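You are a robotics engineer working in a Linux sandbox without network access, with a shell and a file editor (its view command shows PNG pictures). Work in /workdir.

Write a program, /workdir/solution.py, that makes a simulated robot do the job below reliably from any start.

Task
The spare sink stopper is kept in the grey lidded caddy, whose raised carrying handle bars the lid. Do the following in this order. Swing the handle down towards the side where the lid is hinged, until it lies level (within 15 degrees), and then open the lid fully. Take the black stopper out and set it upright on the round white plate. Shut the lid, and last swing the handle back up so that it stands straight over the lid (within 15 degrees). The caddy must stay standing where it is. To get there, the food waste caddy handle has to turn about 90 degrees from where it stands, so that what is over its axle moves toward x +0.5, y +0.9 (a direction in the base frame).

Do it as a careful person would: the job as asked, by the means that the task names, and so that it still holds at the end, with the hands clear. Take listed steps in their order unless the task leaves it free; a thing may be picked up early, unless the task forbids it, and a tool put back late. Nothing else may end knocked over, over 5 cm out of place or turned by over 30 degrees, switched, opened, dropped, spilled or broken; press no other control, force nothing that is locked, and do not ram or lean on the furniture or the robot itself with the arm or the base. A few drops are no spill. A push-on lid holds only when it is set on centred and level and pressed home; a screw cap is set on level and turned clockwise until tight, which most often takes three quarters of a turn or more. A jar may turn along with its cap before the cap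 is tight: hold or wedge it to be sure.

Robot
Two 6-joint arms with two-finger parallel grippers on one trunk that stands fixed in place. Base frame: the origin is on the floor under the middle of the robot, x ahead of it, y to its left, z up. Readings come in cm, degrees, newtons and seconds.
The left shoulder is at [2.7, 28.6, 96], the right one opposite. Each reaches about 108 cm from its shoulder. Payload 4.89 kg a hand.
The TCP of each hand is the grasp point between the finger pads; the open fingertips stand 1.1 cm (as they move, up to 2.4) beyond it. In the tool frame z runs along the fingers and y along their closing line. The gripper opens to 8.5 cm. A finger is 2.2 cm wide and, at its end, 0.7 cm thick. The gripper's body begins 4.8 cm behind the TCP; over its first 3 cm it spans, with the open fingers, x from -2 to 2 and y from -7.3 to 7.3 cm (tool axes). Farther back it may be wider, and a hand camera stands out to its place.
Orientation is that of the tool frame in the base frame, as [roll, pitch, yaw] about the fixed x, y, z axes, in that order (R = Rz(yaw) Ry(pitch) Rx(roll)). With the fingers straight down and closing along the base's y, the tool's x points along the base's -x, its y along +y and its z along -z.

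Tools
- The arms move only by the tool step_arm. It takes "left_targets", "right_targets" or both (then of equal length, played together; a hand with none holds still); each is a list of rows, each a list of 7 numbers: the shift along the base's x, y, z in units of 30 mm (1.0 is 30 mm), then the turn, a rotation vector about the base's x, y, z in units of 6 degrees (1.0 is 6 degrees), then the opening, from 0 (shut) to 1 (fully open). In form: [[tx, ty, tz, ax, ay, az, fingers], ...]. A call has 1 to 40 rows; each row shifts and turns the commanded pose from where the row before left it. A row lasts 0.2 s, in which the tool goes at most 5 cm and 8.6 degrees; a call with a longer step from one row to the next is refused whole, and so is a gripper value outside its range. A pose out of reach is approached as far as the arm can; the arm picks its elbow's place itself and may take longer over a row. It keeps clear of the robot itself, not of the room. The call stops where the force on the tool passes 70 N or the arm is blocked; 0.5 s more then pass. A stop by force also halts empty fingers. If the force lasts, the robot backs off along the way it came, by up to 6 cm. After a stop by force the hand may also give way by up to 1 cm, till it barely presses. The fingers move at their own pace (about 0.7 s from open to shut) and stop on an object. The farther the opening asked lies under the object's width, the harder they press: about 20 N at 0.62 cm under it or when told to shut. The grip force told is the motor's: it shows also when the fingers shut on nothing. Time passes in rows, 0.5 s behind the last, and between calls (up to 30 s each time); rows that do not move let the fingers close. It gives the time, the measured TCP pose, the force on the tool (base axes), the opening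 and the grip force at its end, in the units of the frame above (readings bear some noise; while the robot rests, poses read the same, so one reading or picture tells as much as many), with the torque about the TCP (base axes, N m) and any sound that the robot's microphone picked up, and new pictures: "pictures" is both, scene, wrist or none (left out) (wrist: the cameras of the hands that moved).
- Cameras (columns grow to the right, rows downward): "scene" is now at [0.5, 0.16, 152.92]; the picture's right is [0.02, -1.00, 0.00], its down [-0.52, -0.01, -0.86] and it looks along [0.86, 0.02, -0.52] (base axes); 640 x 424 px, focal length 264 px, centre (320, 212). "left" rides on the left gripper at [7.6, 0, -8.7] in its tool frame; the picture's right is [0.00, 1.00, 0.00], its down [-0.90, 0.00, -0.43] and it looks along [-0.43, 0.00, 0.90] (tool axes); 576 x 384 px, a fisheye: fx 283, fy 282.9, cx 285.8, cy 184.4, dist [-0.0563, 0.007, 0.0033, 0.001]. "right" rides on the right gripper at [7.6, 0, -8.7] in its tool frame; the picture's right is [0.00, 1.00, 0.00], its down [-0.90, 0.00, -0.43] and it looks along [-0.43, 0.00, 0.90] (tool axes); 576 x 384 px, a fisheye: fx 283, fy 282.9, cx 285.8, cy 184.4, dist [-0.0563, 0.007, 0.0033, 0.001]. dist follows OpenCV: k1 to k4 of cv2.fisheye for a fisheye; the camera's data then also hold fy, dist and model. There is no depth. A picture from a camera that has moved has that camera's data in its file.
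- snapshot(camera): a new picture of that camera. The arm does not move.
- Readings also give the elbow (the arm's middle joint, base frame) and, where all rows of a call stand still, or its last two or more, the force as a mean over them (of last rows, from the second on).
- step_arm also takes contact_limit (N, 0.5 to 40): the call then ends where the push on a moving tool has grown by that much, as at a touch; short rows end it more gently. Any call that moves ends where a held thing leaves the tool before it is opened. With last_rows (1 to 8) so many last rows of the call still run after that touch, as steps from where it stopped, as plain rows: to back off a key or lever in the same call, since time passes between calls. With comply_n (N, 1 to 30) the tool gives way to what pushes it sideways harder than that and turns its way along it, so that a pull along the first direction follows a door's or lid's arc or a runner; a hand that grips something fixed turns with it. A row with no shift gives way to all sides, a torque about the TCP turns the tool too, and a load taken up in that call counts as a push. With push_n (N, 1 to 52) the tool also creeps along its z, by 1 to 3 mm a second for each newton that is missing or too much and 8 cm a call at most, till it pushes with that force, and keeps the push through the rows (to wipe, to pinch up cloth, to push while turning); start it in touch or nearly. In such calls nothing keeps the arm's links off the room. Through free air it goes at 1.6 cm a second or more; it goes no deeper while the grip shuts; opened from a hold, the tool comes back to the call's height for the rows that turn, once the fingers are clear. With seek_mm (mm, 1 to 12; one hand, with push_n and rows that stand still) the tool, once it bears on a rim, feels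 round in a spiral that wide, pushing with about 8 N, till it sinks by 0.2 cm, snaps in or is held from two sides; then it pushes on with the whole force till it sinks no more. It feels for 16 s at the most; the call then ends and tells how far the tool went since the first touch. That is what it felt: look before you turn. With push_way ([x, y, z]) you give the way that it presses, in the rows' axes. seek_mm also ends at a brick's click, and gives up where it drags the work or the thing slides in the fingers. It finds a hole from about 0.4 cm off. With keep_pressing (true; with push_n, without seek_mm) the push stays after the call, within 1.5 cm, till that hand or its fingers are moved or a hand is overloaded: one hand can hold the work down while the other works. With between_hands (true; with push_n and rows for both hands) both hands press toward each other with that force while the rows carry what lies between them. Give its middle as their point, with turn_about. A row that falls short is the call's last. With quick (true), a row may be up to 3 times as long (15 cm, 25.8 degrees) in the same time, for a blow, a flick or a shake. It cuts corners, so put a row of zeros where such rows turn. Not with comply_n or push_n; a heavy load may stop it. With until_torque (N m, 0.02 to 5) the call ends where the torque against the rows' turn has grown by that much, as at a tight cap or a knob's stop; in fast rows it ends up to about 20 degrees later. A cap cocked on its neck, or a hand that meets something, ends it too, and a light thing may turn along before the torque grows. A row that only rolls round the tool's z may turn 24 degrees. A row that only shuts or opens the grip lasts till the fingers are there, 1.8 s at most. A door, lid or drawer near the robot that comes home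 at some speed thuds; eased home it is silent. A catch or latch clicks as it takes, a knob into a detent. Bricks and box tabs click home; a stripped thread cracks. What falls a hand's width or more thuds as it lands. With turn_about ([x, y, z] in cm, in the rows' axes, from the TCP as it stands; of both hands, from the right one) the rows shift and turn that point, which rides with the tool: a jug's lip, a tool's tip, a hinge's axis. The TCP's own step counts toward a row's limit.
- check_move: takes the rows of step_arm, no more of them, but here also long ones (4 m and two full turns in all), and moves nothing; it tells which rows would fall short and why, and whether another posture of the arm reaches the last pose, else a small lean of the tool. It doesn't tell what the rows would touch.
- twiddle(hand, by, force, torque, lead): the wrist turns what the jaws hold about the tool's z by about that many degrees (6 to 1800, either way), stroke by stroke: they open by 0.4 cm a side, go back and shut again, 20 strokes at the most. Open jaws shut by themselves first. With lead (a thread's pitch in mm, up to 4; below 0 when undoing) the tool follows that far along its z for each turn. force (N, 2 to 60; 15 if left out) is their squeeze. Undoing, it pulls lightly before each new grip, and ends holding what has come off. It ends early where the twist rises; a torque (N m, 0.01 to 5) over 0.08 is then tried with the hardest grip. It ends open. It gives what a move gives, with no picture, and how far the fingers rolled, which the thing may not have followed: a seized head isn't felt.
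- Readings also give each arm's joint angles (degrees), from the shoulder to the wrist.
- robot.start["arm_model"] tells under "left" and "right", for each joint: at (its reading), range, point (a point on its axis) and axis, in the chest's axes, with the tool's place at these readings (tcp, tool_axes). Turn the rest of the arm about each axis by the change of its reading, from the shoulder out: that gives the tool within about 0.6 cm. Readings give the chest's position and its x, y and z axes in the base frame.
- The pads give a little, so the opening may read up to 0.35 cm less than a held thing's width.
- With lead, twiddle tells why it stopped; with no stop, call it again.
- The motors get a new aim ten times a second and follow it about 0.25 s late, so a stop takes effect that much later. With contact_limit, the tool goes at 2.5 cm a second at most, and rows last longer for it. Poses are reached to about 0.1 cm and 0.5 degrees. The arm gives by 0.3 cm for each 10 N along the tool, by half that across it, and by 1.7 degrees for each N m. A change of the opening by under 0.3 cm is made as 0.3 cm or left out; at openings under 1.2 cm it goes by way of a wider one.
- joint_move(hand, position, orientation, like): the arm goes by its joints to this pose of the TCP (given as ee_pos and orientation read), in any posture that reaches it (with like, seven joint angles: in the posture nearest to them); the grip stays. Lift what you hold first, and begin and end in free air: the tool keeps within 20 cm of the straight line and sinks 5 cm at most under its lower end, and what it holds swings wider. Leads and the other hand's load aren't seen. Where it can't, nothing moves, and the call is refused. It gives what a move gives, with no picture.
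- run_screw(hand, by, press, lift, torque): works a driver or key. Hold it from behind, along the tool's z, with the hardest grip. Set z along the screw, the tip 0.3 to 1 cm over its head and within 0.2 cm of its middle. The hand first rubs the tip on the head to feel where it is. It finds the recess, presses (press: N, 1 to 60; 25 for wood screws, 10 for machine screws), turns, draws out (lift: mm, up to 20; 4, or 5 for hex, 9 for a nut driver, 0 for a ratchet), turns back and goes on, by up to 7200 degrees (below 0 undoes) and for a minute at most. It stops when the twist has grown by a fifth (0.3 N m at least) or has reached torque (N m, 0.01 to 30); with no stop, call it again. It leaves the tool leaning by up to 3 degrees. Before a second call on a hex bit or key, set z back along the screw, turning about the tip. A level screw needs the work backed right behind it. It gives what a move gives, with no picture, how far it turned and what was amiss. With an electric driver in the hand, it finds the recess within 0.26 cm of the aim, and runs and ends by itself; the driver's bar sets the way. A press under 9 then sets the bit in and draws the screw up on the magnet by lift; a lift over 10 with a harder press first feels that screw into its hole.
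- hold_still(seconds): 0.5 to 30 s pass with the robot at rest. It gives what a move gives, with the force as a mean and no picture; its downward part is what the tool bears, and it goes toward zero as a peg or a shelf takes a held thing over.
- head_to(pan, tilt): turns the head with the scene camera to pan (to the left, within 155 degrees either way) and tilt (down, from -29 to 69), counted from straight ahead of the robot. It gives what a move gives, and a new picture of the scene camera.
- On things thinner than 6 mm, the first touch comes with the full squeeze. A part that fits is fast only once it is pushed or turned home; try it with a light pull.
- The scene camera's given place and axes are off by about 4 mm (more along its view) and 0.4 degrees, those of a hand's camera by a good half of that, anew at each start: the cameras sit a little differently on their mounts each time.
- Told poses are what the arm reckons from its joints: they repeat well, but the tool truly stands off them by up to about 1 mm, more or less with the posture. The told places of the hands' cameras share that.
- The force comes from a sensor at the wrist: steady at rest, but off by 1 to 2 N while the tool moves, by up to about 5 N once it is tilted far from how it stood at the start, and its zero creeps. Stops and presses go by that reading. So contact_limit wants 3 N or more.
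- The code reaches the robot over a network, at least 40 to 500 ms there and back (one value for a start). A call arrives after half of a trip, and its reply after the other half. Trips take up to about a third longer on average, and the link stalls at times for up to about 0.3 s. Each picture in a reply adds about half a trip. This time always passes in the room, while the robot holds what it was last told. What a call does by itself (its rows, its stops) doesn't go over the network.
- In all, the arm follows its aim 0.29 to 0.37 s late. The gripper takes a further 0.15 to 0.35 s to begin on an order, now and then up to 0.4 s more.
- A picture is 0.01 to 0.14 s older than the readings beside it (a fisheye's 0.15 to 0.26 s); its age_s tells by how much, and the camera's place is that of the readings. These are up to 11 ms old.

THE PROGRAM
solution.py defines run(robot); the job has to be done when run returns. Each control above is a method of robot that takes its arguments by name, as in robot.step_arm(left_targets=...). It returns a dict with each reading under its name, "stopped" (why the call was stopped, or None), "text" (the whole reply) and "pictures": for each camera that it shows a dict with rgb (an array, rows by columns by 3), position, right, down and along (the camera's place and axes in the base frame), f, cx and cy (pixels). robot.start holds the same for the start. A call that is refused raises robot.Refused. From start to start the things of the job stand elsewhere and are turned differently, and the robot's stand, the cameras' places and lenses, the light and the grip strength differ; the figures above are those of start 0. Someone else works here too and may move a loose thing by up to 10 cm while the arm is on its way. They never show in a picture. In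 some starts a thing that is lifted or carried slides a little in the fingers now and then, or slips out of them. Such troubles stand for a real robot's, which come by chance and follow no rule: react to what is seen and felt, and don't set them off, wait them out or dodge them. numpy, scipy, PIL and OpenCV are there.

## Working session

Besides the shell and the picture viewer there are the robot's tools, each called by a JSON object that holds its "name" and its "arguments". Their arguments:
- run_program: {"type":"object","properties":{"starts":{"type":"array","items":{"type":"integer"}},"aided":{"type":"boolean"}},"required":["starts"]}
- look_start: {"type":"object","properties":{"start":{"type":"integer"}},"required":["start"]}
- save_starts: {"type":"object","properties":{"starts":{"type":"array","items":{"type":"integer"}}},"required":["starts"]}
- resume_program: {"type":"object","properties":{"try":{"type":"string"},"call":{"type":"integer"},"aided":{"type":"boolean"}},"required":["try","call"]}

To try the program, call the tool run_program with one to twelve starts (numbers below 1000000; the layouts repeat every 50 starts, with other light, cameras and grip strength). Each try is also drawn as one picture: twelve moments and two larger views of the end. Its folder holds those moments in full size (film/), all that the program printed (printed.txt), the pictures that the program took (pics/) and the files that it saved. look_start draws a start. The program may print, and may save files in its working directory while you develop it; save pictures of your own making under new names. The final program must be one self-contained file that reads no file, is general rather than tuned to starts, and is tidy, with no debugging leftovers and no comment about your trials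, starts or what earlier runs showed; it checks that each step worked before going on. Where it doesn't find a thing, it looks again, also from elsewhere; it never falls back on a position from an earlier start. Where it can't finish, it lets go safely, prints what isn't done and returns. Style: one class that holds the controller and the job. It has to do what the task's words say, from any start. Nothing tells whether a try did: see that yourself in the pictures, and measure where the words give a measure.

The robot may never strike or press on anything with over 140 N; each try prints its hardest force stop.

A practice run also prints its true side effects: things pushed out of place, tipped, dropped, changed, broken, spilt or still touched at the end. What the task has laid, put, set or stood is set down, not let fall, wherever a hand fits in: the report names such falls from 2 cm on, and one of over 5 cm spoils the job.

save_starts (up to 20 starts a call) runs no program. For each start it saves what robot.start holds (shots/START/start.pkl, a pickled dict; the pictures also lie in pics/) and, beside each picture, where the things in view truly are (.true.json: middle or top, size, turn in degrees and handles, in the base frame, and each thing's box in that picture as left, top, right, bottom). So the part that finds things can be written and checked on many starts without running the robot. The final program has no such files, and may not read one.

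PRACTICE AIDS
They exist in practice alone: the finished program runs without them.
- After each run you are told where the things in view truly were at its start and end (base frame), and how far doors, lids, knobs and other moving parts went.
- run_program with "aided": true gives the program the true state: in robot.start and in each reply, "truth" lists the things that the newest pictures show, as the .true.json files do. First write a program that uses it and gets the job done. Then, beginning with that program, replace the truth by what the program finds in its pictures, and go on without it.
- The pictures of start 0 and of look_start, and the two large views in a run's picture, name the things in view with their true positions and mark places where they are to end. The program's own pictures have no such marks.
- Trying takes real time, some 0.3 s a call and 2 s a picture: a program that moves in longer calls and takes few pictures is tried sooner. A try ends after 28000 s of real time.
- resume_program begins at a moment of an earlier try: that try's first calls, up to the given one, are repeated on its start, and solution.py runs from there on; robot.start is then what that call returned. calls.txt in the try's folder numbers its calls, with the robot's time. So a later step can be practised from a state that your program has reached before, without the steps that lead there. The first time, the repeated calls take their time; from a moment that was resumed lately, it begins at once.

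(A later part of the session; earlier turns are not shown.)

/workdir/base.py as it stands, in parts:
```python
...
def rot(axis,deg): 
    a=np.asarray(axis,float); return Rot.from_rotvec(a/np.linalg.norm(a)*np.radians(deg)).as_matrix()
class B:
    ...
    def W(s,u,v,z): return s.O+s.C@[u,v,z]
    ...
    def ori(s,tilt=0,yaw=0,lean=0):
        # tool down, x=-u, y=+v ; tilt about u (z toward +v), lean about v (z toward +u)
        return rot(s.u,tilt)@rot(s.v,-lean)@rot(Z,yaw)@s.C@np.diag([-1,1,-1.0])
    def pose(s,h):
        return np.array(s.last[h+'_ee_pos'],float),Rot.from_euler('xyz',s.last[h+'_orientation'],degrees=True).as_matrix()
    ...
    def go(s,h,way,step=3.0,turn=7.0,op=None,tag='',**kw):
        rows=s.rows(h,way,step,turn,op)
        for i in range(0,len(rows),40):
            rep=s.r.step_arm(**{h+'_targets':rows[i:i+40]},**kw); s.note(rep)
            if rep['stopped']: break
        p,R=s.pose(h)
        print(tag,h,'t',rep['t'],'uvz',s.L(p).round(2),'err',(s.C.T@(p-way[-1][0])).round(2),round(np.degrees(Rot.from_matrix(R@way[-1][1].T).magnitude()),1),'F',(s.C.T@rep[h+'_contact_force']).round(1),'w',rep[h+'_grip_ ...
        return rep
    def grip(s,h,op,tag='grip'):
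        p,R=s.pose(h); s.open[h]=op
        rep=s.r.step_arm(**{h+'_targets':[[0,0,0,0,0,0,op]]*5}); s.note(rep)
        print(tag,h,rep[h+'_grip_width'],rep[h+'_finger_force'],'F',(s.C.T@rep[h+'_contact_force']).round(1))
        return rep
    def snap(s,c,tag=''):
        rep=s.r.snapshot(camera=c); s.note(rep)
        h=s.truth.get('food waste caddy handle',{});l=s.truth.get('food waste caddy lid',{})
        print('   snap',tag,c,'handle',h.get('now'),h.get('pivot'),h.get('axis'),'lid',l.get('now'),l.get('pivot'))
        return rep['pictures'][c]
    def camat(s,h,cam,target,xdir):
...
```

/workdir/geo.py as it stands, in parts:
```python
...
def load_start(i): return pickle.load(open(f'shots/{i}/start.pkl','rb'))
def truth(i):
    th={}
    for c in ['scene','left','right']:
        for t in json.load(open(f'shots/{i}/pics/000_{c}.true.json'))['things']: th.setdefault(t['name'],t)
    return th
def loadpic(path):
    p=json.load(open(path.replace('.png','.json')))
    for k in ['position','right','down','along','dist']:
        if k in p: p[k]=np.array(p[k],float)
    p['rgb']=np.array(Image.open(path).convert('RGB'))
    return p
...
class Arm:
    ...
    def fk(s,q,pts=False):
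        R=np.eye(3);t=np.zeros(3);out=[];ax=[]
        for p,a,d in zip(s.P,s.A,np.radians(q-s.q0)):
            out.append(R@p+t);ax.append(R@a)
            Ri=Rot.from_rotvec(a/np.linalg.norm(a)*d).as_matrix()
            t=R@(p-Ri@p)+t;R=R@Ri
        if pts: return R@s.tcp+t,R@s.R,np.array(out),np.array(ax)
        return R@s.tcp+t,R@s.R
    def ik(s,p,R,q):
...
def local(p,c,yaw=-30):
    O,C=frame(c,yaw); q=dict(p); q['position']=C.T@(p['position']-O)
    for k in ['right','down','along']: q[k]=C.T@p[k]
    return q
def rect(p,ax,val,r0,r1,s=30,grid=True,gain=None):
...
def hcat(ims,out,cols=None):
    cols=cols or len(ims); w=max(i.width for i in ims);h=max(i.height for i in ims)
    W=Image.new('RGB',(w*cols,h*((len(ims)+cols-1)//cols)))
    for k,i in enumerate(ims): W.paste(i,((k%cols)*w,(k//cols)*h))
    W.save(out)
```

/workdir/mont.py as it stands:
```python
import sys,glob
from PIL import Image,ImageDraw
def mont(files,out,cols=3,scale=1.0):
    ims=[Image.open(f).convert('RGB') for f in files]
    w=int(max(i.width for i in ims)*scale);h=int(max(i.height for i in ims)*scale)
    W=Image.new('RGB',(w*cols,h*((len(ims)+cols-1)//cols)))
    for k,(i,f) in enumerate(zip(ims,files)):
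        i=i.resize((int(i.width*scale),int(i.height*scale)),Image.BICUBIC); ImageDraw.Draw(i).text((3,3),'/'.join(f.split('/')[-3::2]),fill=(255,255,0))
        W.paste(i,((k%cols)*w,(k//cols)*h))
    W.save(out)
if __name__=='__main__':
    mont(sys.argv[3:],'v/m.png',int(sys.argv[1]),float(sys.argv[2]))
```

View /workdir/v/a.png

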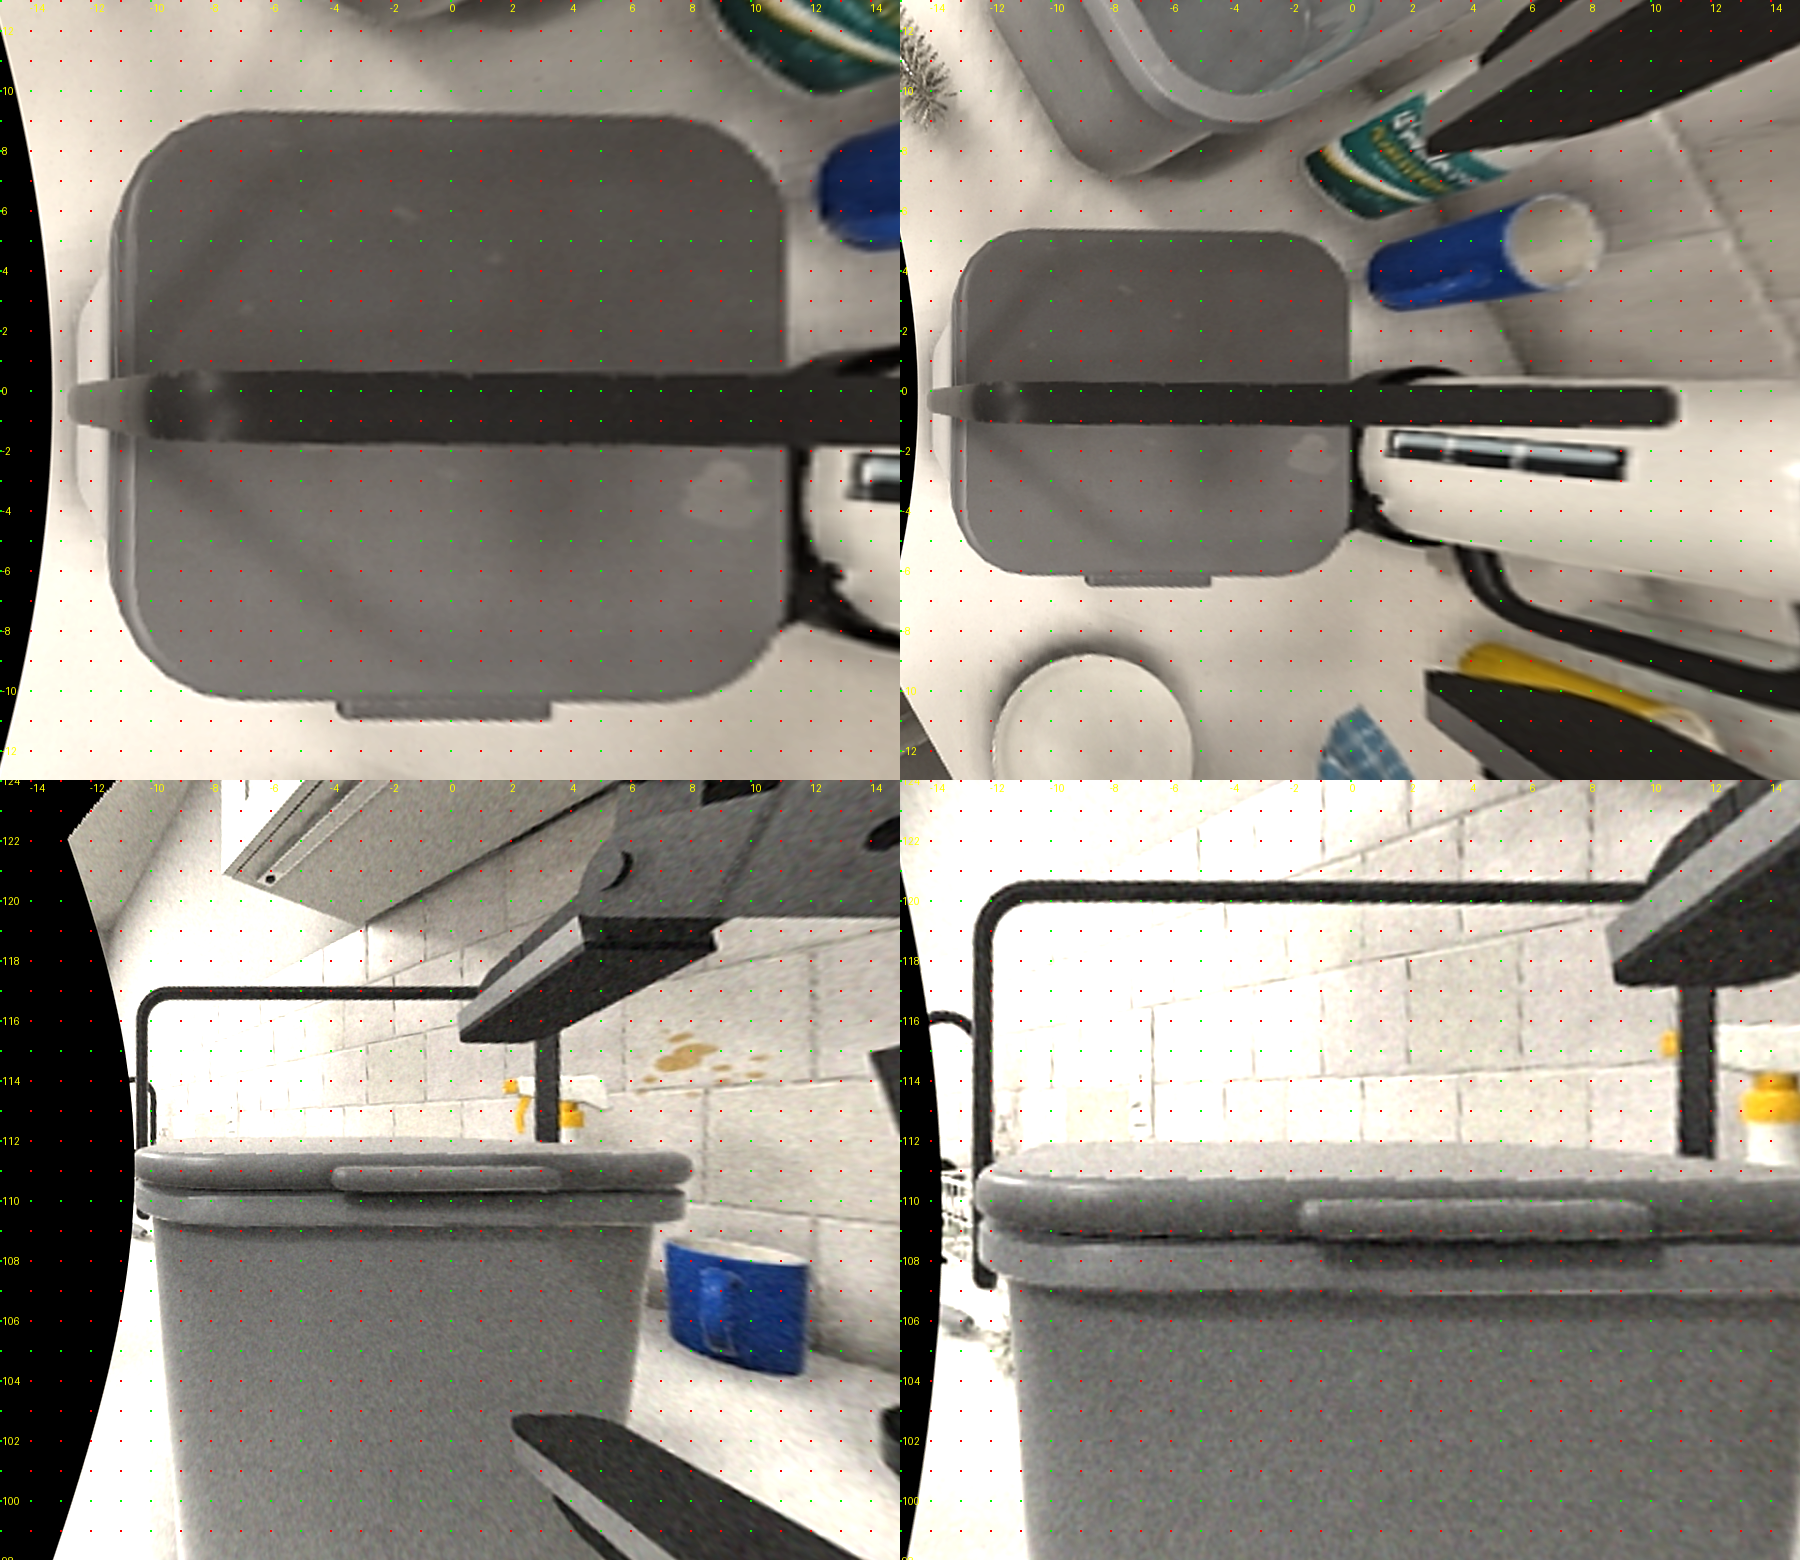

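```bash
cd /workdir; cat > ik1.py <<'E'
from geo import *
import base
from base import rot,Z
np.set_printoptions(suppress=True,linewidth=200)
def mk(i):
    class R: pass
    r=R(); r.start=load_start(i); r.start['truth']=list(truth(i).values())
    return base.B(r),r.start
def lidR(b,phi,psi,dl):
    z=np.array([np.sin(np.radians(psi))*np.cos(np.radians(dl)),np.cos(np.radians(psi))*np.cos(np.radians(dl)),-np.sin(np.radians(dl))])
    x=np.array([np.cos(np.radians(psi)),-np.sin(np.radians(psi)),0])
    return b.C@rot([1,0,0],-phi)@np.array([x,np.cross(z,x),z]).T
def path(a,q,w0,w1,n=8):
    rv=Rot.from_matrix(w1[1]@w0[1].T).as_rotvec()
    for k in range(1,n+1):
        q,ok=a.ik(w0[0]+(w1[0]-w0[0])*k/n,Rot.from_rotvec(rv*k/n).as_matrix()@w0[1],q)
    return q,ok
def show(b,st,h,ws):
    a=Arm(st,h);q=a.q0; w0=a.fk(q)
    for w in ws:
        q,ok=path(a,q,w0,w);w0=w; t,_,P,A=a.fk(q,True)
        print(h,ok,q.round(),w[0].round(),'elb',P[2].round(),'w1',(P[3]+0).round(),P[4].round(),'wc',(t-24.2*w[1][:,2]).round())
if __name__=='__main__':
  for i in [30,22,3,6]:
    b,st=mk(i);W=b.W; print(i,b.O)
    ws=[(W(-4,12.7*np.sin(np.radians(t)),107.5+12.7*np.cos(np.radians(t))),b.ori(-t*50/90,0,20)) for t in [0,45,90]]
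    ws+=[(W(-20,-5,125),b.ori(0,60,45))]
    ws+=[(W(-4,9.5-20.5*np.cos(np.radians(f)),110.4+20.5*np.sin(np.radians(f))),lidR(b,f,60,12)) for f in [0,30,60,90,108]]
    show(b,st,'left',ws)
E
python3 ik1.py
```

```text
30 [57.  5.  0.]
left True [ 22.   1.  88. 108.  87.  -7.] [ 54.   7. 120.] elb [  6.  41. 139.] w1 [ 42.  26. 140.] [ 38.  15. 140.] wc [ 46.  11. 143.]
left True [  2.   1.  93. 101.  59. -22.] [ 58.  15. 116.] elb [  7.  41. 138.] w1 [ 46.  40. 136.] [ 46.  28. 136.] wc [ 56.  27. 137.]
left True [ -9.  10.  99.  92.  39. -38.] [ 60.  18. 108.] elb [ 13.  42. 138.] w1 [ 50.  48. 125.] [ 52.  36. 125.] wc [ 61.  37. 122.]
left True [ 26. -31. 117. 131.  87.  57.] [ 37.  11. 125.] elb [-14.  51. 133.] w1 [ 21.  34. 135.] [ 16.  22. 135.] wc [ 22.  19. 142.]
left True [ 51.  23. 115. 209. 140. 105.] [ 48.  -3. 110.] elb [ 16.  28. 135.] w1 [ 32.   8. 106.] [ 22.   0. 106.] wc [ 24.  -3. 115.]
left True [ 43.   2. 112. 175. 120. 134.] [ 49.  -0. 121.] elb [  7.  40. 138.] w1 [ 33.  16. 122.] [ 24.   7. 122.] wc [ 28.   3. 131.]
left True [ 23. -10. 108. 156.  88. 151.] [ 53.   6. 128.] elb [ -1.  44. 138.] w1 [ 35.  29. 132.] [ 30.  17. 132.] wc [ 35.  15. 141.]
left True [ -2. -12. 106. 145.  51. 160.] [ 58.  15. 131.] elb [ -3.  41. 138.] w1 [ 36.  42. 135.] [ 37.  30. 135.] wc [ 43.  30. 143.]
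left True [-13.  -8. 106. 141.  33. 164.] [ 61.  21. 130.] elb [  0.  40. 138.] w1 [ 38.  49. 133.] [ 41.  37. 133.] wc [ 48.  38. 140.]
22 [67. 15.  0.]
left True [  8.   6.  82. 107.  83. -21.] [ 64.  17. 120.] elb [ 10.  41. 138.] w1 [ 49.  35. 140.] [ 47.  23. 140.] wc [ 56.  21. 143.]
left True [ -8.  12.  79.  92.  58. -33.] [ 68.  25. 116.] elb [ 15.  43. 138.] w1 [ 54.  48. 137.] [ 56.  36. 137.] wc [ 66.  37. 137.]
left True [-16.  24.  79.  77.  42. -48.] [ 70.  28. 108.] elb [ 22.  46. 135.] w1 [ 59.  57. 126.] [ 63.  45. 126.] wc [ 71.  47. 122.]
left True [ -1. -29. 115. 127.  68.  37.] [ 47.  21. 125.] elb [-15.  41. 133.] w1 [ 24.  42. 136.] [ 25.  29. 136.] wc [ 32.  29. 142.]
left True [ 33.  21. 119. 216. 122.  98.] [ 58.   7. 110.] elb [ 18.  33. 136.] w1 [ 39.  19. 106.] [ 32.   9. 106.] wc [ 34.   7. 115.]
left True [ 24.   1. 114. 179. 103. 125.] [ 59.  10. 121.] elb [  6.  41. 138.] w1 [ 39.  27. 122.] [ 34.  15. 122.] wc [ 38.  13. 131.]
left True [  5.  -6. 104. 155.  72. 141.] [ 63.  16. 128.] elb [  2.  42. 138.] w1 [ 40.  38. 133.] [ 39.  26. 133.] wc [ 45.  25. 141.]
left True [-14.  -2.  95. 137.  43. 149.] [ 68.  25. 131.] elb [  5.  41. 138.] w1 [ 43.  50. 136.] [ 46.  38. 136.] wc [ 53.  40. 143.]
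left True [-22.   4.  92. 128.  28. 151.] [ 71.  31. 130.] elb [  9.  42. 138.] w1 [ 45.  57. 134.] [ 50.  45. 134.] wc [ 58.  48. 140.]
3 [67.  5.  0.]
left True [ 18.  12.  75. 107.  86. -11.] [ 64.   7. 120.] elb [ 14.  39. 138.] w1 [ 51.  26. 140.] [ 47.  14. 140.] wc [ 56.  11. 143.]
left True [  1.  15.  77.  99.  59. -22.] [ 68.  15. 116.] elb [ 17.  41. 137.] w1 [ 56.  40. 136.] [ 56.  27. 136.] wc [ 66.  27. 137.]
left True [ -8.  23.  82.  90.  39. -36.] [ 70.  18. 108.] elb [ 23.  44. 135.] w1 [ 60.  49. 125.] [ 62.  36. 125.] wc [ 71.  37. 122.]
left True [ 18. -20. 111. 136.  82.  52.] [ 47.  11. 125.] elb [ -8.  46. 136.] w1 [ 30.  34. 135.] [ 26.  21. 135.] wc [ 32.  19. 142.]
left True [ 43.  29. 106. 208. 132. 101.] [ 58.  -3. 110.] elb [ 20.  28. 133.] w1 [ 41.   9. 106.] [ 32.  -1. 106.] wc [ 34.  -3. 115.]
left True [ 35.  10. 103. 176. 113. 130.] [ 59.  -0. 121.] elb [ 12.  37. 138.] w1 [ 41.  16. 122.] [ 34.   6. 122.] wc [ 38.   3. 131.]
left True [ 18.   1.  98. 157.  84. 148.] [ 63.   6. 128.] elb [  7.  41. 138.] w1 [ 44.  29. 132.] [ 40.  17. 132.] wc [ 45.  15. 141.]
left True [ -2.   2.  93. 147.  52. 161.] [ 68.  15. 131.] elb [  7.  41. 138.] w1 [ 46.  42. 135.] [ 47.  30. 135.] wc [ 53.  30. 143.]
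left True [-11.   6.  92. 144.  35. 168.] [ 71.  21. 130.] elb [ 11.  42. 138.] w1 [ 49.  49. 132.] [ 51.  37. 132.] wc [ 58.  38. 140.]
6 [57. 15.  0.]
left True [ 10.  -7.  95. 107.  83. -19.] [ 54.  17. 120.] elb [  1.  42. 138.] w1 [ 39.  35. 140.] [ 37.  23. 140.] wc [ 46.  21. 143.]
left True [-10.  -2.  94.  93.  58. -36.] [ 58.  25. 116.] elb [  5.  41. 138.] w1 [ 44.  48. 137.] [ 46.  35. 137.] wc [ 56.  37. 137.]
left True [-19.  10.  96.  78.  43. -52.] [ 60.  28. 108.] elb [ 13.  44. 138.] w1 [ 49.  56. 127.] [ 53.  44. 127.] wc [ 61.  47. 122.]
left True [ -2. -45. 121. 116.  68.  36.] [ 37.  21. 125.] elb [-24.  40. 126.] w1 [ 14.  42. 136.] [ 15.  29. 136.] wc [ 22.  29. 142.]
left True [ 42.  14. 129. 217. 131. 101.] [ 48.   7. 110.] elb [ 13.  34. 137.] w1 [ 31.  19. 106.] [ 22.   9. 106.] wc [ 24.   7. 115.]
left True [ 31.  -9. 123. 177. 109. 128.] [ 49.  10. 121.] elb [ -0.  45. 138.] w1 [ 30.  27. 122.] [ 24.  16. 122.] wc [ 28.  13. 131.]
left True [  6. -20. 115. 152.  74. 142.] [ 53.  16. 128.] elb [ -8.  43. 136.] w1 [ 31.  39. 133.] [ 29.  26. 133.] wc [ 35.  25. 141.]
left True [-18. -17. 107. 131.  40. 145.] [ 58.  25. 131.] elb [ -5.  38. 137.] w1 [ 32.  50. 136.] [ 36.  38. 136.] wc [ 43.  40. 143.]
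left True [-27. -11. 104. 116.  26. 141.] [ 61.  31. 130.] elb [ -1.  38. 138.] w1 [ 34.  55. 136.] [ 40.  44. 136.] wc [ 48.  48. 140.]
```

```bash
cd /workdir; cat >> base.py <<'E'
    def hpose(s,t,out=0,u=-4,lag=40/90,lean=15):
        R=s.ori(-t*(1-lag),0,lean); a=np.radians(t)
        bar=s.W(u,12.7*np.sin(a),107.5+12.7*np.cos(a))
        return bar-R[:,2]*(0.7+out),R
    def lpose(s,phi,depth=0,drop=0,lag=0,psi=60,dl=8,w=3.0,u=0.5):
        ps,d=np.radians(psi),np.radians(dl)
        z=np.array([np.sin(ps)*np.cos(d),np.cos(ps)*np.cos(d),-np.sin(d)]); x=np.array([np.cos(ps),-np.sin(ps),0])
        R=rot([1,0,0],-(phi-lag))@np.array([x,np.cross(z,x),z]).T
        c=np.array([0,9.55,110.4])+rot([1,0,0],-phi)@[u,-9.8-9.55+depth,-drop]
        return s.W(*(c-R@[-1.1,w/2,2.4])),s.C@R
E
cat > e2.py <<'E'
def run(robot):
    b=B(robot); W=b.W
    def see(tag):
        b.snap('right',tag); b.snap('left',tag)
    b.go('right',[b.camat('right',W(-2,-36,130),W(0,0,114),-Z)])
    b.go('left',[b.hpose(0,8)],op=0.5); see('above')
    b.go('left',[b.hpose(0)],step=1.5); b.grip('left',2.0/8.5); see('caged')
    for t0,t1 in [(0,30),(30,60),(60,90)]:
        b.go('left',[b.hpose(t) for t in range(t0+5,t1+1,5)]); see(f'h{t1}')
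    b.grip('left',3.0/8.5)
    b.go('left',[b.hpose(90,6)],step=1.5); see('released')
    p,R=b.pose('left')
    b.go('left',[(p+[0,0,10],R),(W(-15,-5,128),b.ori(0,45,40)),(b.lpose(0,-5)[0]+[0,0,4],b.lpose(0)[1]),b.lpose(0,-3,0.5)]); see('before tab')
    b.go('left',[b.lpose(0,0,0.5)],step=0.5); see('at tab')
    b.go('left',[b.lpose(f,0,0.2) for f in range(1,5)],step=0.3); see('lift4')
    b.go('left',[b.lpose(f,0,0.2) for f in range(5,11)],step=0.5); see('lift10')
    b.go('left',[b.lpose(12,1.3,0.3)],step=0.5); see('in')
    for f0,f1 in [(12,44),(44,76),(76,108)]:
        b.go('left',[b.lpose(f,1.3,0.4,lag=(f-12)/10) for f in range(f0+4,f1+1,4)]); see(f'l{f1}')
    b.go('left',[b.lpose(106,-4,0.4,lag=10)],step=1); see('out')
    b.snap('scene')
    b.go('left',[(W(-30,10,135),b.ori(0,30,30))])
    b.go('right',[(W(4,-4,122),b.ori(20,0,10))]); b.snap('right')
    b.go('right',[(W(0,-2,120),b.ori(10,70,0))]); b.snap('right')
E
cat base.py e2.py > solution.py
cat > ik2.py <<'E'
from ik1 import *
for i in [0]:
    b,st=mk(i);W=b.W
    show(b,st,'right',[b.camat('right',W(-2,-36,130),W(0,0,114),-Z),(W(4,-4,122),b.ori(20,0,10)),(W(0,-2,120),b.ori(10,70,0))])
    p,R=b.hpose(90,6)
    show(b,st,'left',[b.hpose(0,8),b.hpose(90),(p+[0,0,10],R),(W(-15,-5,128),b.ori(0,45,40)),(b.lpose(0,-5)[0]+[0,0,4],b.lpose(0)[1]),b.lpose(0,-3,0.5),b.lpose(50),b.lpose(108,1.3,lag=10),b.lpose(106,-4,0.4,lag=10),(W(-30,10,135),b.ori(0,30,30))])
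E
python3 ik2.py
```

```text
right True [  7.  -9.  94. 113.  60. -42.] [ 54. -11. 128.] elb [ -1. -42. 138.] w1 [ 38. -37. 142.] [ 36. -25. 142.] wc [ 45. -24. 147.]
right True [ 26.  27.  52. 102.  87.  58.] [ 68.   5. 122.] elb [ 23. -33. 134.] w1 [ 58. -16. 141.] [ 52.  -4. 141.] wc [ 61.  -0. 144.]
right True [ 28.  38.  33.  79.  85. -11.] [ 66.   8. 120.] elb [ 29. -29. 129.] w1 [ 61. -11. 142.] [ 55.  -0. 142.] wc [ 64.   5. 144.]
left True [ 13.  10.  62.  87.  86. -16.] [ 62.  13. 129.] elb [ 13.  40. 138.] w1 [ 50.  31. 149.] [ 47.  19. 149.] wc [ 56.  16. 152.]
left True [-12.  26.  74.  75.  44. -46.] [ 70.  24. 108.] elb [ 24.  45. 134.] w1 [ 62.  53. 127.] [ 65.  40. 127.] wc [ 74.  42. 123.]
left True [-15.  28.  50.  49.  45. -50.] [ 71.  28. 122.] elb [ 26.  47. 133.] w1 [ 63.  57. 142.] [ 66.  44. 142.] wc [ 74.  47. 137.]
left True [ 13. -15. 100. 124.  79.  32.] [ 52.  13. 128.] elb [ -5.  44. 137.] w1 [ 33.  35. 140.] [ 30.  23. 140.] wc [ 38.  21. 147.]
left True [ 44.  27. 101. 207. 134.  98.] [ 58.  -4. 116.] elb [ 19.  28. 134.] w1 [ 41.   6. 110.] [ 33.  -3. 110.] wc [ 34.  -4. 120.]
left True [ 42.  30. 104. 214. 132.  97.] [ 59.  -2. 112.] elb [ 21.  27. 133.] w1 [ 42.   8. 105.] [ 34.  -1. 105.] wc [ 35.  -2. 115.]
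left True [ 20.   3.  98. 164.  93. 140.] [ 65.   8. 128.] elb [  8.  40. 138.] w1 [ 44.  27. 130.] [ 40.  16. 130.] wc [ 44.  14. 139.]
left True [-12.   8.  89. 143.  43. 159.] [ 75.  25. 129.] elb [ 12.  43. 138.] w1 [ 50.  51. 134.] [ 53.  39. 134.] wc [ 59.  40. 141.]
left True [-12.   8.  81. 135.  44. 157.] [ 75.  26. 135.] elb [ 12.  43. 138.] w1 [ 50.  51. 139.] [ 53.  39. 139.] wc [ 59.  40. 146.]
left True [-22. -25.  87.  82.  67. -18.] [ 46.  34. 135.] elb [-10.  35. 135.] w1 [ 22.  48. 153.] [ 27.  36. 153.] wc [ 36.  40. 156.]
```

```bash
cd /workdir; sed -i 's/W(-2,-36,130)/W(8,-48,128)/' e2.py ik2.py; cat base.py e2.py > solution.py; python3 ik2.py | head -1
```

```text
right True [-18. -13.  94.  84.  41. -87.] [ 54. -25. 128.] elb [ -3. -38. 137.] w1 [ 34. -51. 144.] [ 38. -39. 144.] wc [ 48. -42. 144.]
```

{"name": "run_program", "arguments": {"starts": [0], "aided": true}}

```text
start 0: the program ran to its end; ended at 64 s after 54 calls; force stops 0; side effects: none; picture: runs/004_start0/film.png
truly, at the start (base frame, cm): food waste caddy handle middle [67.0, 10.0, 116.9], turned to 0.0 degrees (shut -94.0, open 94.0); food waste caddy lid middle [67.0, 9.9, 111.0], turned to -0.0 degrees (shut 0.0, open 108.0); side plate middle [55.4, -23.8, 92.5], turned 172.0 degrees
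truly, at the end (base frame, cm): food waste caddy handle middle [71.7, 18.1, 106.8], turned to -94.0 degrees (shut -94.0, open 94.0); food waste caddy lid middle [73.5, 21.3, 119.4], turned to 108.0 degrees (shut 0.0, open 108.0); sink stopper middle [67.0, 10.0, 92.8], turned -90.0 degrees; side plate middle [55.4, -23.8, 92.5], turned 172.0 degrees; food waste caddy middle [67.0, 10.0, 100.9], turned -30.0 degrees; kettle switch middle [87.8, -14.4, 95.3], turned to 0.0 degrees (shut 0.0, open 14.0); kettle lid middle [98.8, -14.8, 113.0], turned to -0.0 degrees (shut 0.0, open 82.0); spray bottle trigger middle [106.2, 16.9, 114.0], turned to -0.0 degrees (shut 0.0, open 20.0)
truly, parts that move: food waste caddy handle turns from -94 (shut) to 94 (open) degrees: 0 at the start, -94 to 0 on the way, -94 at the end; food waste caddy lid turns from 0 (shut) to 108 (open) degrees: -0 at the start, -0 to 108 on the way, 108 at the end; spray bottle trigger turns from 0 (shut) to 20 (open) degrees: -0 at the start, -0 to -0 on the way, -0 at the end; kettle switch turns from 0 (shut) to 14 (open) degrees: 0 at the start, 0 to 0 on the way, 0 at the end; kettle lid turns from 0 (shut) to 82 (open) degrees: -0 at the start, -0 to -0 on the way, -0 at the end
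 107.5] [0.87, -0.5, 0.0] lid 9.7 [71.7, 18.2, 110.4]
 left t 39.5 uvz [ -0.78  -9.78 116.06] err [ 0.04 -0.   -0.  ] 0.2 F [-1.6 -0.1  0.6] w 3.0 0.1 q [35.5, 20.2, 0.0, 106.9, 200.7, 122.3, 109.4]  
   snap in right handle -94.0 [67.0, 10.0, 107.5] [0.87, -0.5, 0.0] lid 12.5 [71.7, 18.2, 110.4]
   snap in left handle -94.0 [67.0, 10.0, 107.5] [0.87, -0.5, 0.0] lid 12.5 [71.7, 18.2, 110.4]
 left t 42.6 uvz [ -0.84  -4.05 125.34] err [-0.01  0.01 -0.02] 0.3 F [-1.6 -0.1  0. ] w 3.0 0.0 q [23.6, 5.7, 0.0, 101.3, 170.9, 100.8, 134.1]  
   snap l44 right handle -94.0 [67.0, 10.0, 107.5] [0.87, -0.5, 0.0] lid 43.9 [71.7, 18.2, 110.4]
   snap l44 left handle -94.0 [67.0, 10.0, 107.5] [0.87, -0.5, 0.0] lid 44.0 [71.7, 18.2, 110.4]
 left t 45.5 uvz [ -0.84   5.8  130.43] err [-0.01  0.01  0.07] 0.2 F [-1.7 -0.1 -0.2] w 3.0 0.1 q [4.6, 2.0, 0.0, 94.0, 153.2, 70.7, 149.2]  
   snap l76 right handle -94.0 [67.0, 10.0, 107.5] [0.87, -0.5, 0.0] lid 75.6 [71.7, 18.2, 110.4]
   snap l76 left handle -94.0 [67.0, 10.0, 107.5] [0.87, -0.5, 0.0] lid 75.6 [71.7, 18.2, 110.4]
 left t 48.3 uvz [ -0.85  16.79 129.49] err [-0.02 -0.06  0.05] 0.4 F [-1.7  0.3 -1.3] w 3.0 0.2 q [-12.1, 7.7, 0.0, 89.0, 143.5, 43.1, 159.1]  
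   snap l108 right handle -94.0 [67.0, 10.0, 107.5] [0.87, -0.5, 0.0] lid 108.0 [71.7, 18.2, 110.4]
   snap l108 left handle -94.0 [67.0, 10.0, 107.5] [0.87, -0.5, 0.0] lid 108.0 [71.7, 18.2, 110.4]
 left t 50.8 uvz [ -0.83  17.65 134.69] err [ 0.    0.03 -0.1 ] 0.3 F [-1.9  0.4 -2.1] w 3.0 0.1 q [-12.4, 7.7, 0.0, 80.8, 134.8, 44.0, 157.0]  
   snap out right handle -94.0 [67.0, 10.0, 107.5] [0.87, -0.5, 0.0] lid 108.0 [71.7, 18.2, 110.4]
   snap out left handle -94.0 [67.0, 10.0, 107.5] [0.87, -0.5, 0.0] lid 108.0 [71.7, 18.2, 110.4]
   snap  scene handle -94.0 [67.0, 10.0, 107.5] [0.87, -0.5, 0.0] lid 108.0 [71.7, 18.2, 110.4]
 left t 56.7 uvz [-29.9   10.05 134.86] err [ 0.1   0.05 -0.14] 0.4 F [-0.  -0.4 -1.1] w 3.0 0.1 q [-22.4, -24.6, 0.0, 87.3, 81.9, 66.6, -18.8]  
 right t 60.5 uvz [  3.97  -4.05 121.98] err [-0.03 -0.05 -0.02] 0.3 F [-1.5 -1.1 -0.2] w 8.53 0.1 q [26.0, 27.5, 0.0, 52.2, 101.5, 87.4, 58.4]  
   snap  right handle -94.0 [67.0, 10.0, 107.5] [0.87, -0.5, 0.0] lid 108.0 [71.7, 18.2, 110.4]
 right t 63.6 uvz [-4.0000e-02 -2.0300e+00  1.1991e+02] err [-0.04 -0.03 -0.09] 0.3 F [-1.4  0.1 -0.3] w 8.53 0.1 q [28.4, 37.9, 0.0, 33.2, 79.6, 84.7, -11.4]  
   snap  right handle -94.0 [67.0, 10.0, 107.5] [0.87, -0.5, 0.0] lid 108.0 [71.7, 18.2, 110.4]
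```

```bash
cd /workdir; grep -v "snap .* left handle" runs/004_start0/printed.txt | head -36 | cut -c1-170; ls runs/004_start0/pics/*.png | tr '\n' ' '; python3 mont.py 4 0.8 $(ls runs/004_start0/pics/*_right.png | grep -v 000_)
```

```text
 right t 3.3 uvz [  6.18 -36.61 127.95] err [ 0.08 -0.01  0.01] 0.4 F [-3.8  0.4 -2.8] w 8.53 0.1 q [-18.6, -12.5, 0.0, 93.7, 83.2, 41.1, -87.2]  
 left t 6.5 uvz [-6.280e+00 -9.000e-02  1.286e+02] err [-0.03 -0.09 -0.  ] 0.2 F [-0.6 -0.1  0.2] w 4.28 0.0 q [13.6, 10.4, 0.0, 62.3, 87.0, 86.0, -16.0]  
   snap above right handle 0.0 [67.0, 10.0, 107.5] [0.87, -0.5, 0.0] lid -0.0 [71.8, 18.2, 110.4]
 left t 9.2 uvz [-4.1700e+00  5.0000e-02  1.2077e+02] err [ 0.02  0.05 -0.11] 0.3 F [-0.3 -0.1  0.2] w 4.28 0.0 q [13.8, 11.1, 0.0, 73.1, 98.6, 85.6, -15.6]  
grip left 2.0 0.0 F [-0.6 -0.2 -0.5]
   snap caged right handle 0.0 [67.0, 10.0, 107.5] [0.87, -0.5, 0.0] lid -0.0 [71.8, 18.2, 110.4]
 left t 13.8 uvz [ -4.13   6.57 119.2 ] err [0.06 0.02 0.05] 0.4 F [-0.2 -0.3 -1.1] w 2.0 0.4 q [1.9, 13.5, 0.0, 71.9, 91.8, 68.5, -24.7]  
   snap h30 right handle -31.6 [67.0, 10.0, 107.5] [0.87, -0.5, 0.0] lid -0.0 [71.8, 18.2, 110.4]
 left t 16.3 uvz [ -4.2   11.31 114.44] err [-0.01 -0.06  0.03] 0.4 F [-0.8 -0.4 -1.3] w 2.0 0.3 q [-6.7, 19.0, 0.0, 72.1, 83.3, 54.9, -34.5]  
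   snap h60 right handle -61.6 [67.0, 10.0, 107.5] [0.87, -0.5, 0.0] lid -0.0 [71.8, 18.2, 110.4]
 left t 18.7 uvz [ -4.17  13.22 107.88] err [ 0.01 -0.   -0.05] 0.4 F [-0.7 -0.5 -2.7] w 2.0 0.0 q [-11.7, 25.9, 0.0, 74.4, 74.6, 43.2, -45.7]  
   snap h90 right handle -92.9 [67.0, 10.0, 107.5] [0.87, -0.5, 0.0] lid -0.0 [71.7, 18.2, 110.5]
grip left 3.0 0.2 F [-0.5 -0.7 -2.5]
 left t 23.3 uvz [ -5.77  17.6  111.7 ] err [-0.04 -0.06  0.04] 0.3 F [-0.8 -0.7 -2.6] w 3.0 0.0 q [-15.2, 27.0, 0.0, 66.2, 64.4, 45.5, -50.3]  
   snap released right handle -94.0 [67.0, 10.0, 107.5] [0.87, -0.5, 0.0] lid -0.0 [71.7, 18.2, 110.4]
 left t 29.8 uvz [ -0.76 -14.8  111.74] err [0.07 0.03 0.02] 0.5 F [-1.8  0.5  1.5] w 3.0 0.2 q [42.2, 30.4, 0.0, 104.2, 214.3, 131.4, 96.7]  
   snap before tab right handle -94.0 [67.0, 10.0, 107.5] [0.87, -0.5, 0.0] lid -0.0 [71.7, 18.2, 110.4]
 left t 32.2 uvz [ -0.79 -11.84 111.67] err [ 0.03 -0.01 -0.05] 0.4 F [-1.7  0.3  1.2] w 3.0 0.1 q [39.1, 29.1, 0.0, 106.1, 214.6, 128.9, 96.5]  
   snap at tab right handle -94.0 [67.0, 10.0, 107.5] [0.87, -0.5, 0.0] lid -0.0 [71.7, 18.2, 110.4]
 left t 35.3 uvz [ -0.79 -11.68 113.56] err [ 0.04 -0.01  0.05] 0.2 F [-1.9  0.4  0. ] w 3.0 0.2 q [38.6, 25.9, 0.0, 106.1, 209.3, 127.6, 101.3]  
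   snap lift4 right handle -94.0 [67.0, 10.0, 107.5] [0.87, -0.5, 0.0] lid 3.9 [71.7, 18.2, 110.4]
 left t 37.7 uvz [ -0.9  -11.2  115.69] err [-0.07  0.03 -0.02] 0.5 F [-1.6 -0.  -0.2] w 3.0 0.4 q [37.3, 21.5, 0.0, 106.4, 202.3, 124.4, 108.3]  
   snap lift10 right handle -94.0 [67.0, 10.0, 107.5] [0.87, -0.5, 0.0] lid 9.7 [71.7, 18.2, 110.4]
 left t 39.5 uvz [ -0.78  -9.78 116.06] err [ 0.04 -0.   -0.  ] 0.2 F [-1.6 -0.1  0.6] w 3.0 0.1 q [35.5, 20.2, 0.0, 106.9, 200.7, 122.3, 109.4]  
   snap in right handle -94.0 [67.0, 10.0, 107.5] [0.87, -0.5, 0.0] lid 12.5 [71.7, 18.2, 110.4]
 left t 42.6 uvz [ -0.84  -4.05 125.34] err [-0.01  0.01 -0.02] 0.3 F [-1.6 -0.1  0. ] w 3.0 0.0 q [23.6, 5.7, 0.0, 101.3, 170.9, 100.8, 134.1]  
   snap l44 right handle -94.0 [67.0, 10.0, 107.5] [0.87, -0.5, 0.0] lid 43.9 [71.7, 18.2, 110.4]
 left t 45.5 uvz [ -0.84   5.8  130.43] err [-0.01  0.01  0.07] 0.2 F [-1.7 -0.1 -0.2] w 3.0 0.1 q [4.6, 2.0, 0.0, 94.0, 153.2, 70.7, 149.2]  
   snap l76 right handle -94.0 [67.0, 10.0, 107.5] [0.87, -0.5, 0.0] lid 75.6 [71.7, 18.2, 110.4]
 left t 48.3 uvz [ -0.85  16.79 129.49] err [-0.02 -0.06  0.05] 0.4 F [-1.7  0.3 -1.3] w 3.0 0.2 q [-12.1, 7.7, 0.0, 89.0, 143.5, 43.1, 159.1]  
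   snap l108 right handle -94.0 [67.0, 10.0, 107.5] [0.87, -0.5, 0.0] lid 108.0 [71.7, 18.2, 110.4]
 left t 50.8 uvz [ -0.83  17.65 134.69] err [ 0.    0.03 -0.1 ] 0.3 F [-1.9  0.4 -2.1] w 3.0 0.1 q [-12.4, 7.7, 0.0, 80.8, 134.8, 44.0, 157.0]  
   snap out right handle -94.0 [67.0, 10.0, 107.5] [0.87, -0.5, 0.0] lid 108.0 [71.7, 18.2, 110.4]
   snap  scene handle -94.0 [67.0, 10.0, 107.5] [0.87, -0.5, 0.0] lid 108.0 [71.7, 18.2, 110.4]
 left t 56.7 uvz [-29.9   10.05 134.86] err [ 0.1   0.05 -0.14] 0.4 F [-0.  -0.4 -1.1] w 3.0 0.1 q [-22.4, -24.6, 0.0, 87.3, 81.9, 66.6, -18.8]  
 right t 60.5 uvz [  3.97  -4.05 121.98] err [-0.03 -0.05 -0.02] 0.3 F [-1.5 -1.1 -0.2] w 8.53 0.1 q [26.0, 27.5, 0.0, 52.2, 101.5, 87.4, 58.4]  
runs/004_start0/pics/000_left.png runs/004_start0/pics/000_right.png runs/004_start0/pics/000_scene.png runs/004_start0/pics/004_right.png runs/004_start0/pics/005_left.png runs/004_start0/pics/008_right.png runs/004_start0/pics/009_left.png runs/004_start0/pics/012_right.png runs/004_start0/pics/013_left.png runs/004_start0/pics/015_right.png runs/004_start0/pics/016_left.png runs/004_start0/pics/019_right.png runs/004_start0/pics/020_left.png runs/004_start0/pics/023_right.png runs/004_start0/pics/024_left.png runs/004_start0/pics/027_right.png runs/004_start0/pics/028_left.png runs/004_start0/pics/030_right.png runs/004_start0/pics/031_left.png runs/004_start0/pics/034_right.png runs/004_start0/pics/035_left.png runs/004_start0/pics/037_right.png runs/004_start0/pics/038_left.png runs/004_start0/pics/040_right.png runs/004_start0/pics/041_left.png runs/004_start0/pics/044_right.png runs/004_start0/pics/045_left.png runs/004_start0/pics/047_right.png runs/004_start0/pics/048_left.png runs/004_start0/pics/051_right.png runs/004_start0/pics/052_left.png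 runs/004_start0/pics/054_right.png runs/004_start0/pics/055_left.png runs/004_start0/pics/056_scene.png runs/004_start0/pics/060_right.png runs/004_start0/pics/063_right.png 
```

View /workdir/v/m.png

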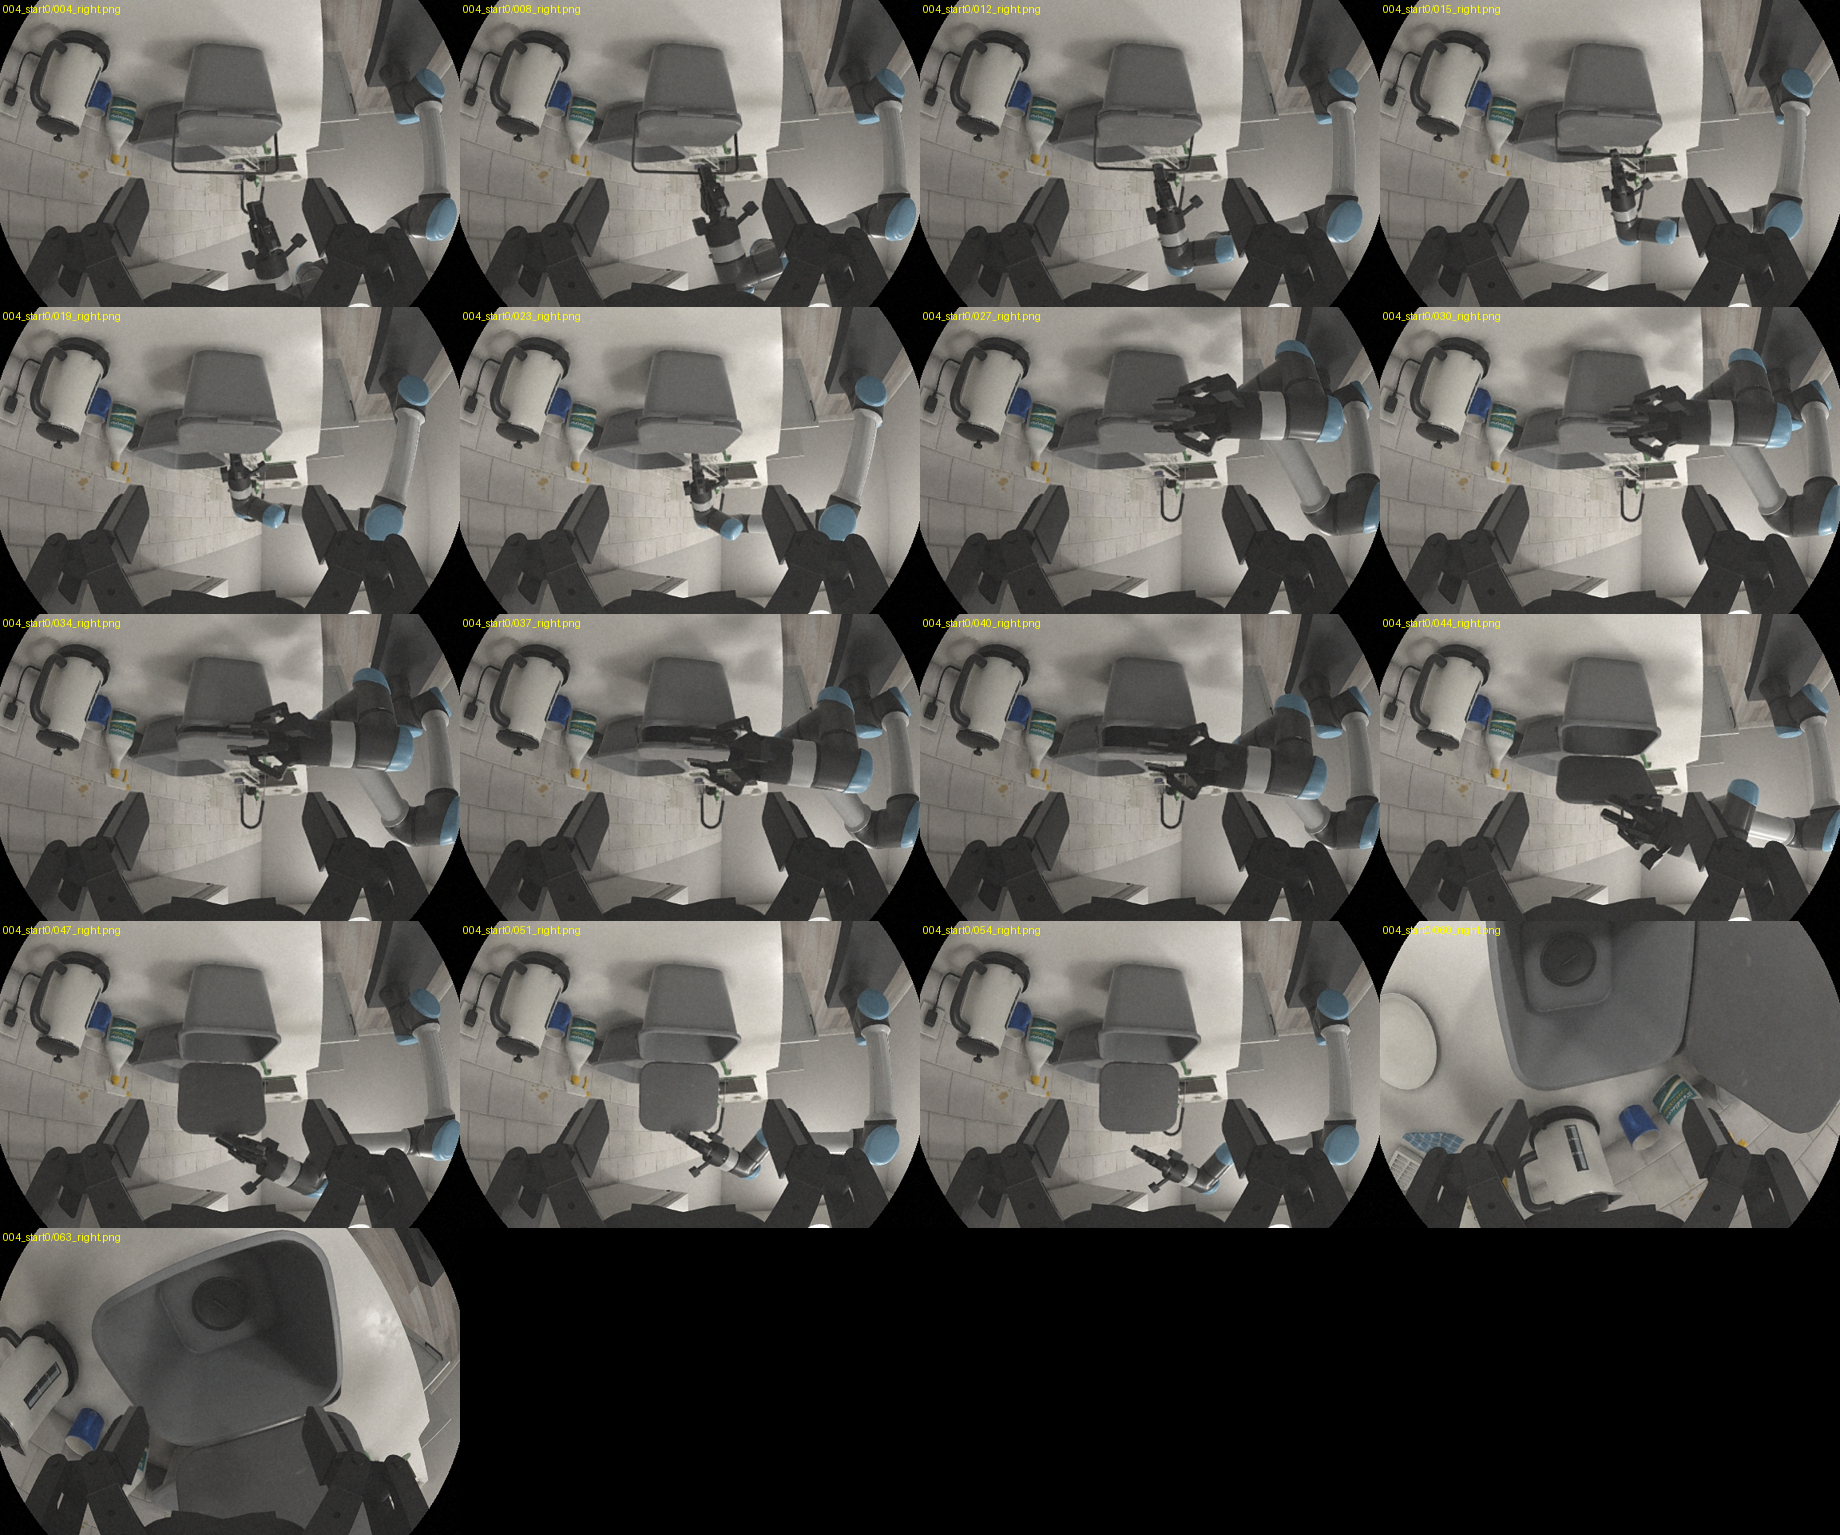

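```bash
cd /workdir; python3 -c "
from geo import *
L=lambda n: local(loadpic(f'runs/004_start0/pics/{n}.png'),(67,10))
for n in ['060_right','063_right']: print(n,L(n)['position'])
hcat([rect(L('060_right'),2,93,(-10,10),(-8,8),s=40,gain=(20,110)),rect(L('063_right'),2,93,(-10,10),(-8,8),s=40,gain=(20,110)),rect(L('063_right'),2,110.4,(-13,13),(-11,11),gain=(20,180)),Image.open('runs/004_start0/pics/030_right.png').crop((220,30,480,230)).resize((800,615),Image.BICUBIC)],'v/a.png',2)
"
```

```text
060_right [ -4.96983154  -6.47199926 128.79      ]
063_right [ -2.57885078 -10.55329942 127.24      ]
```

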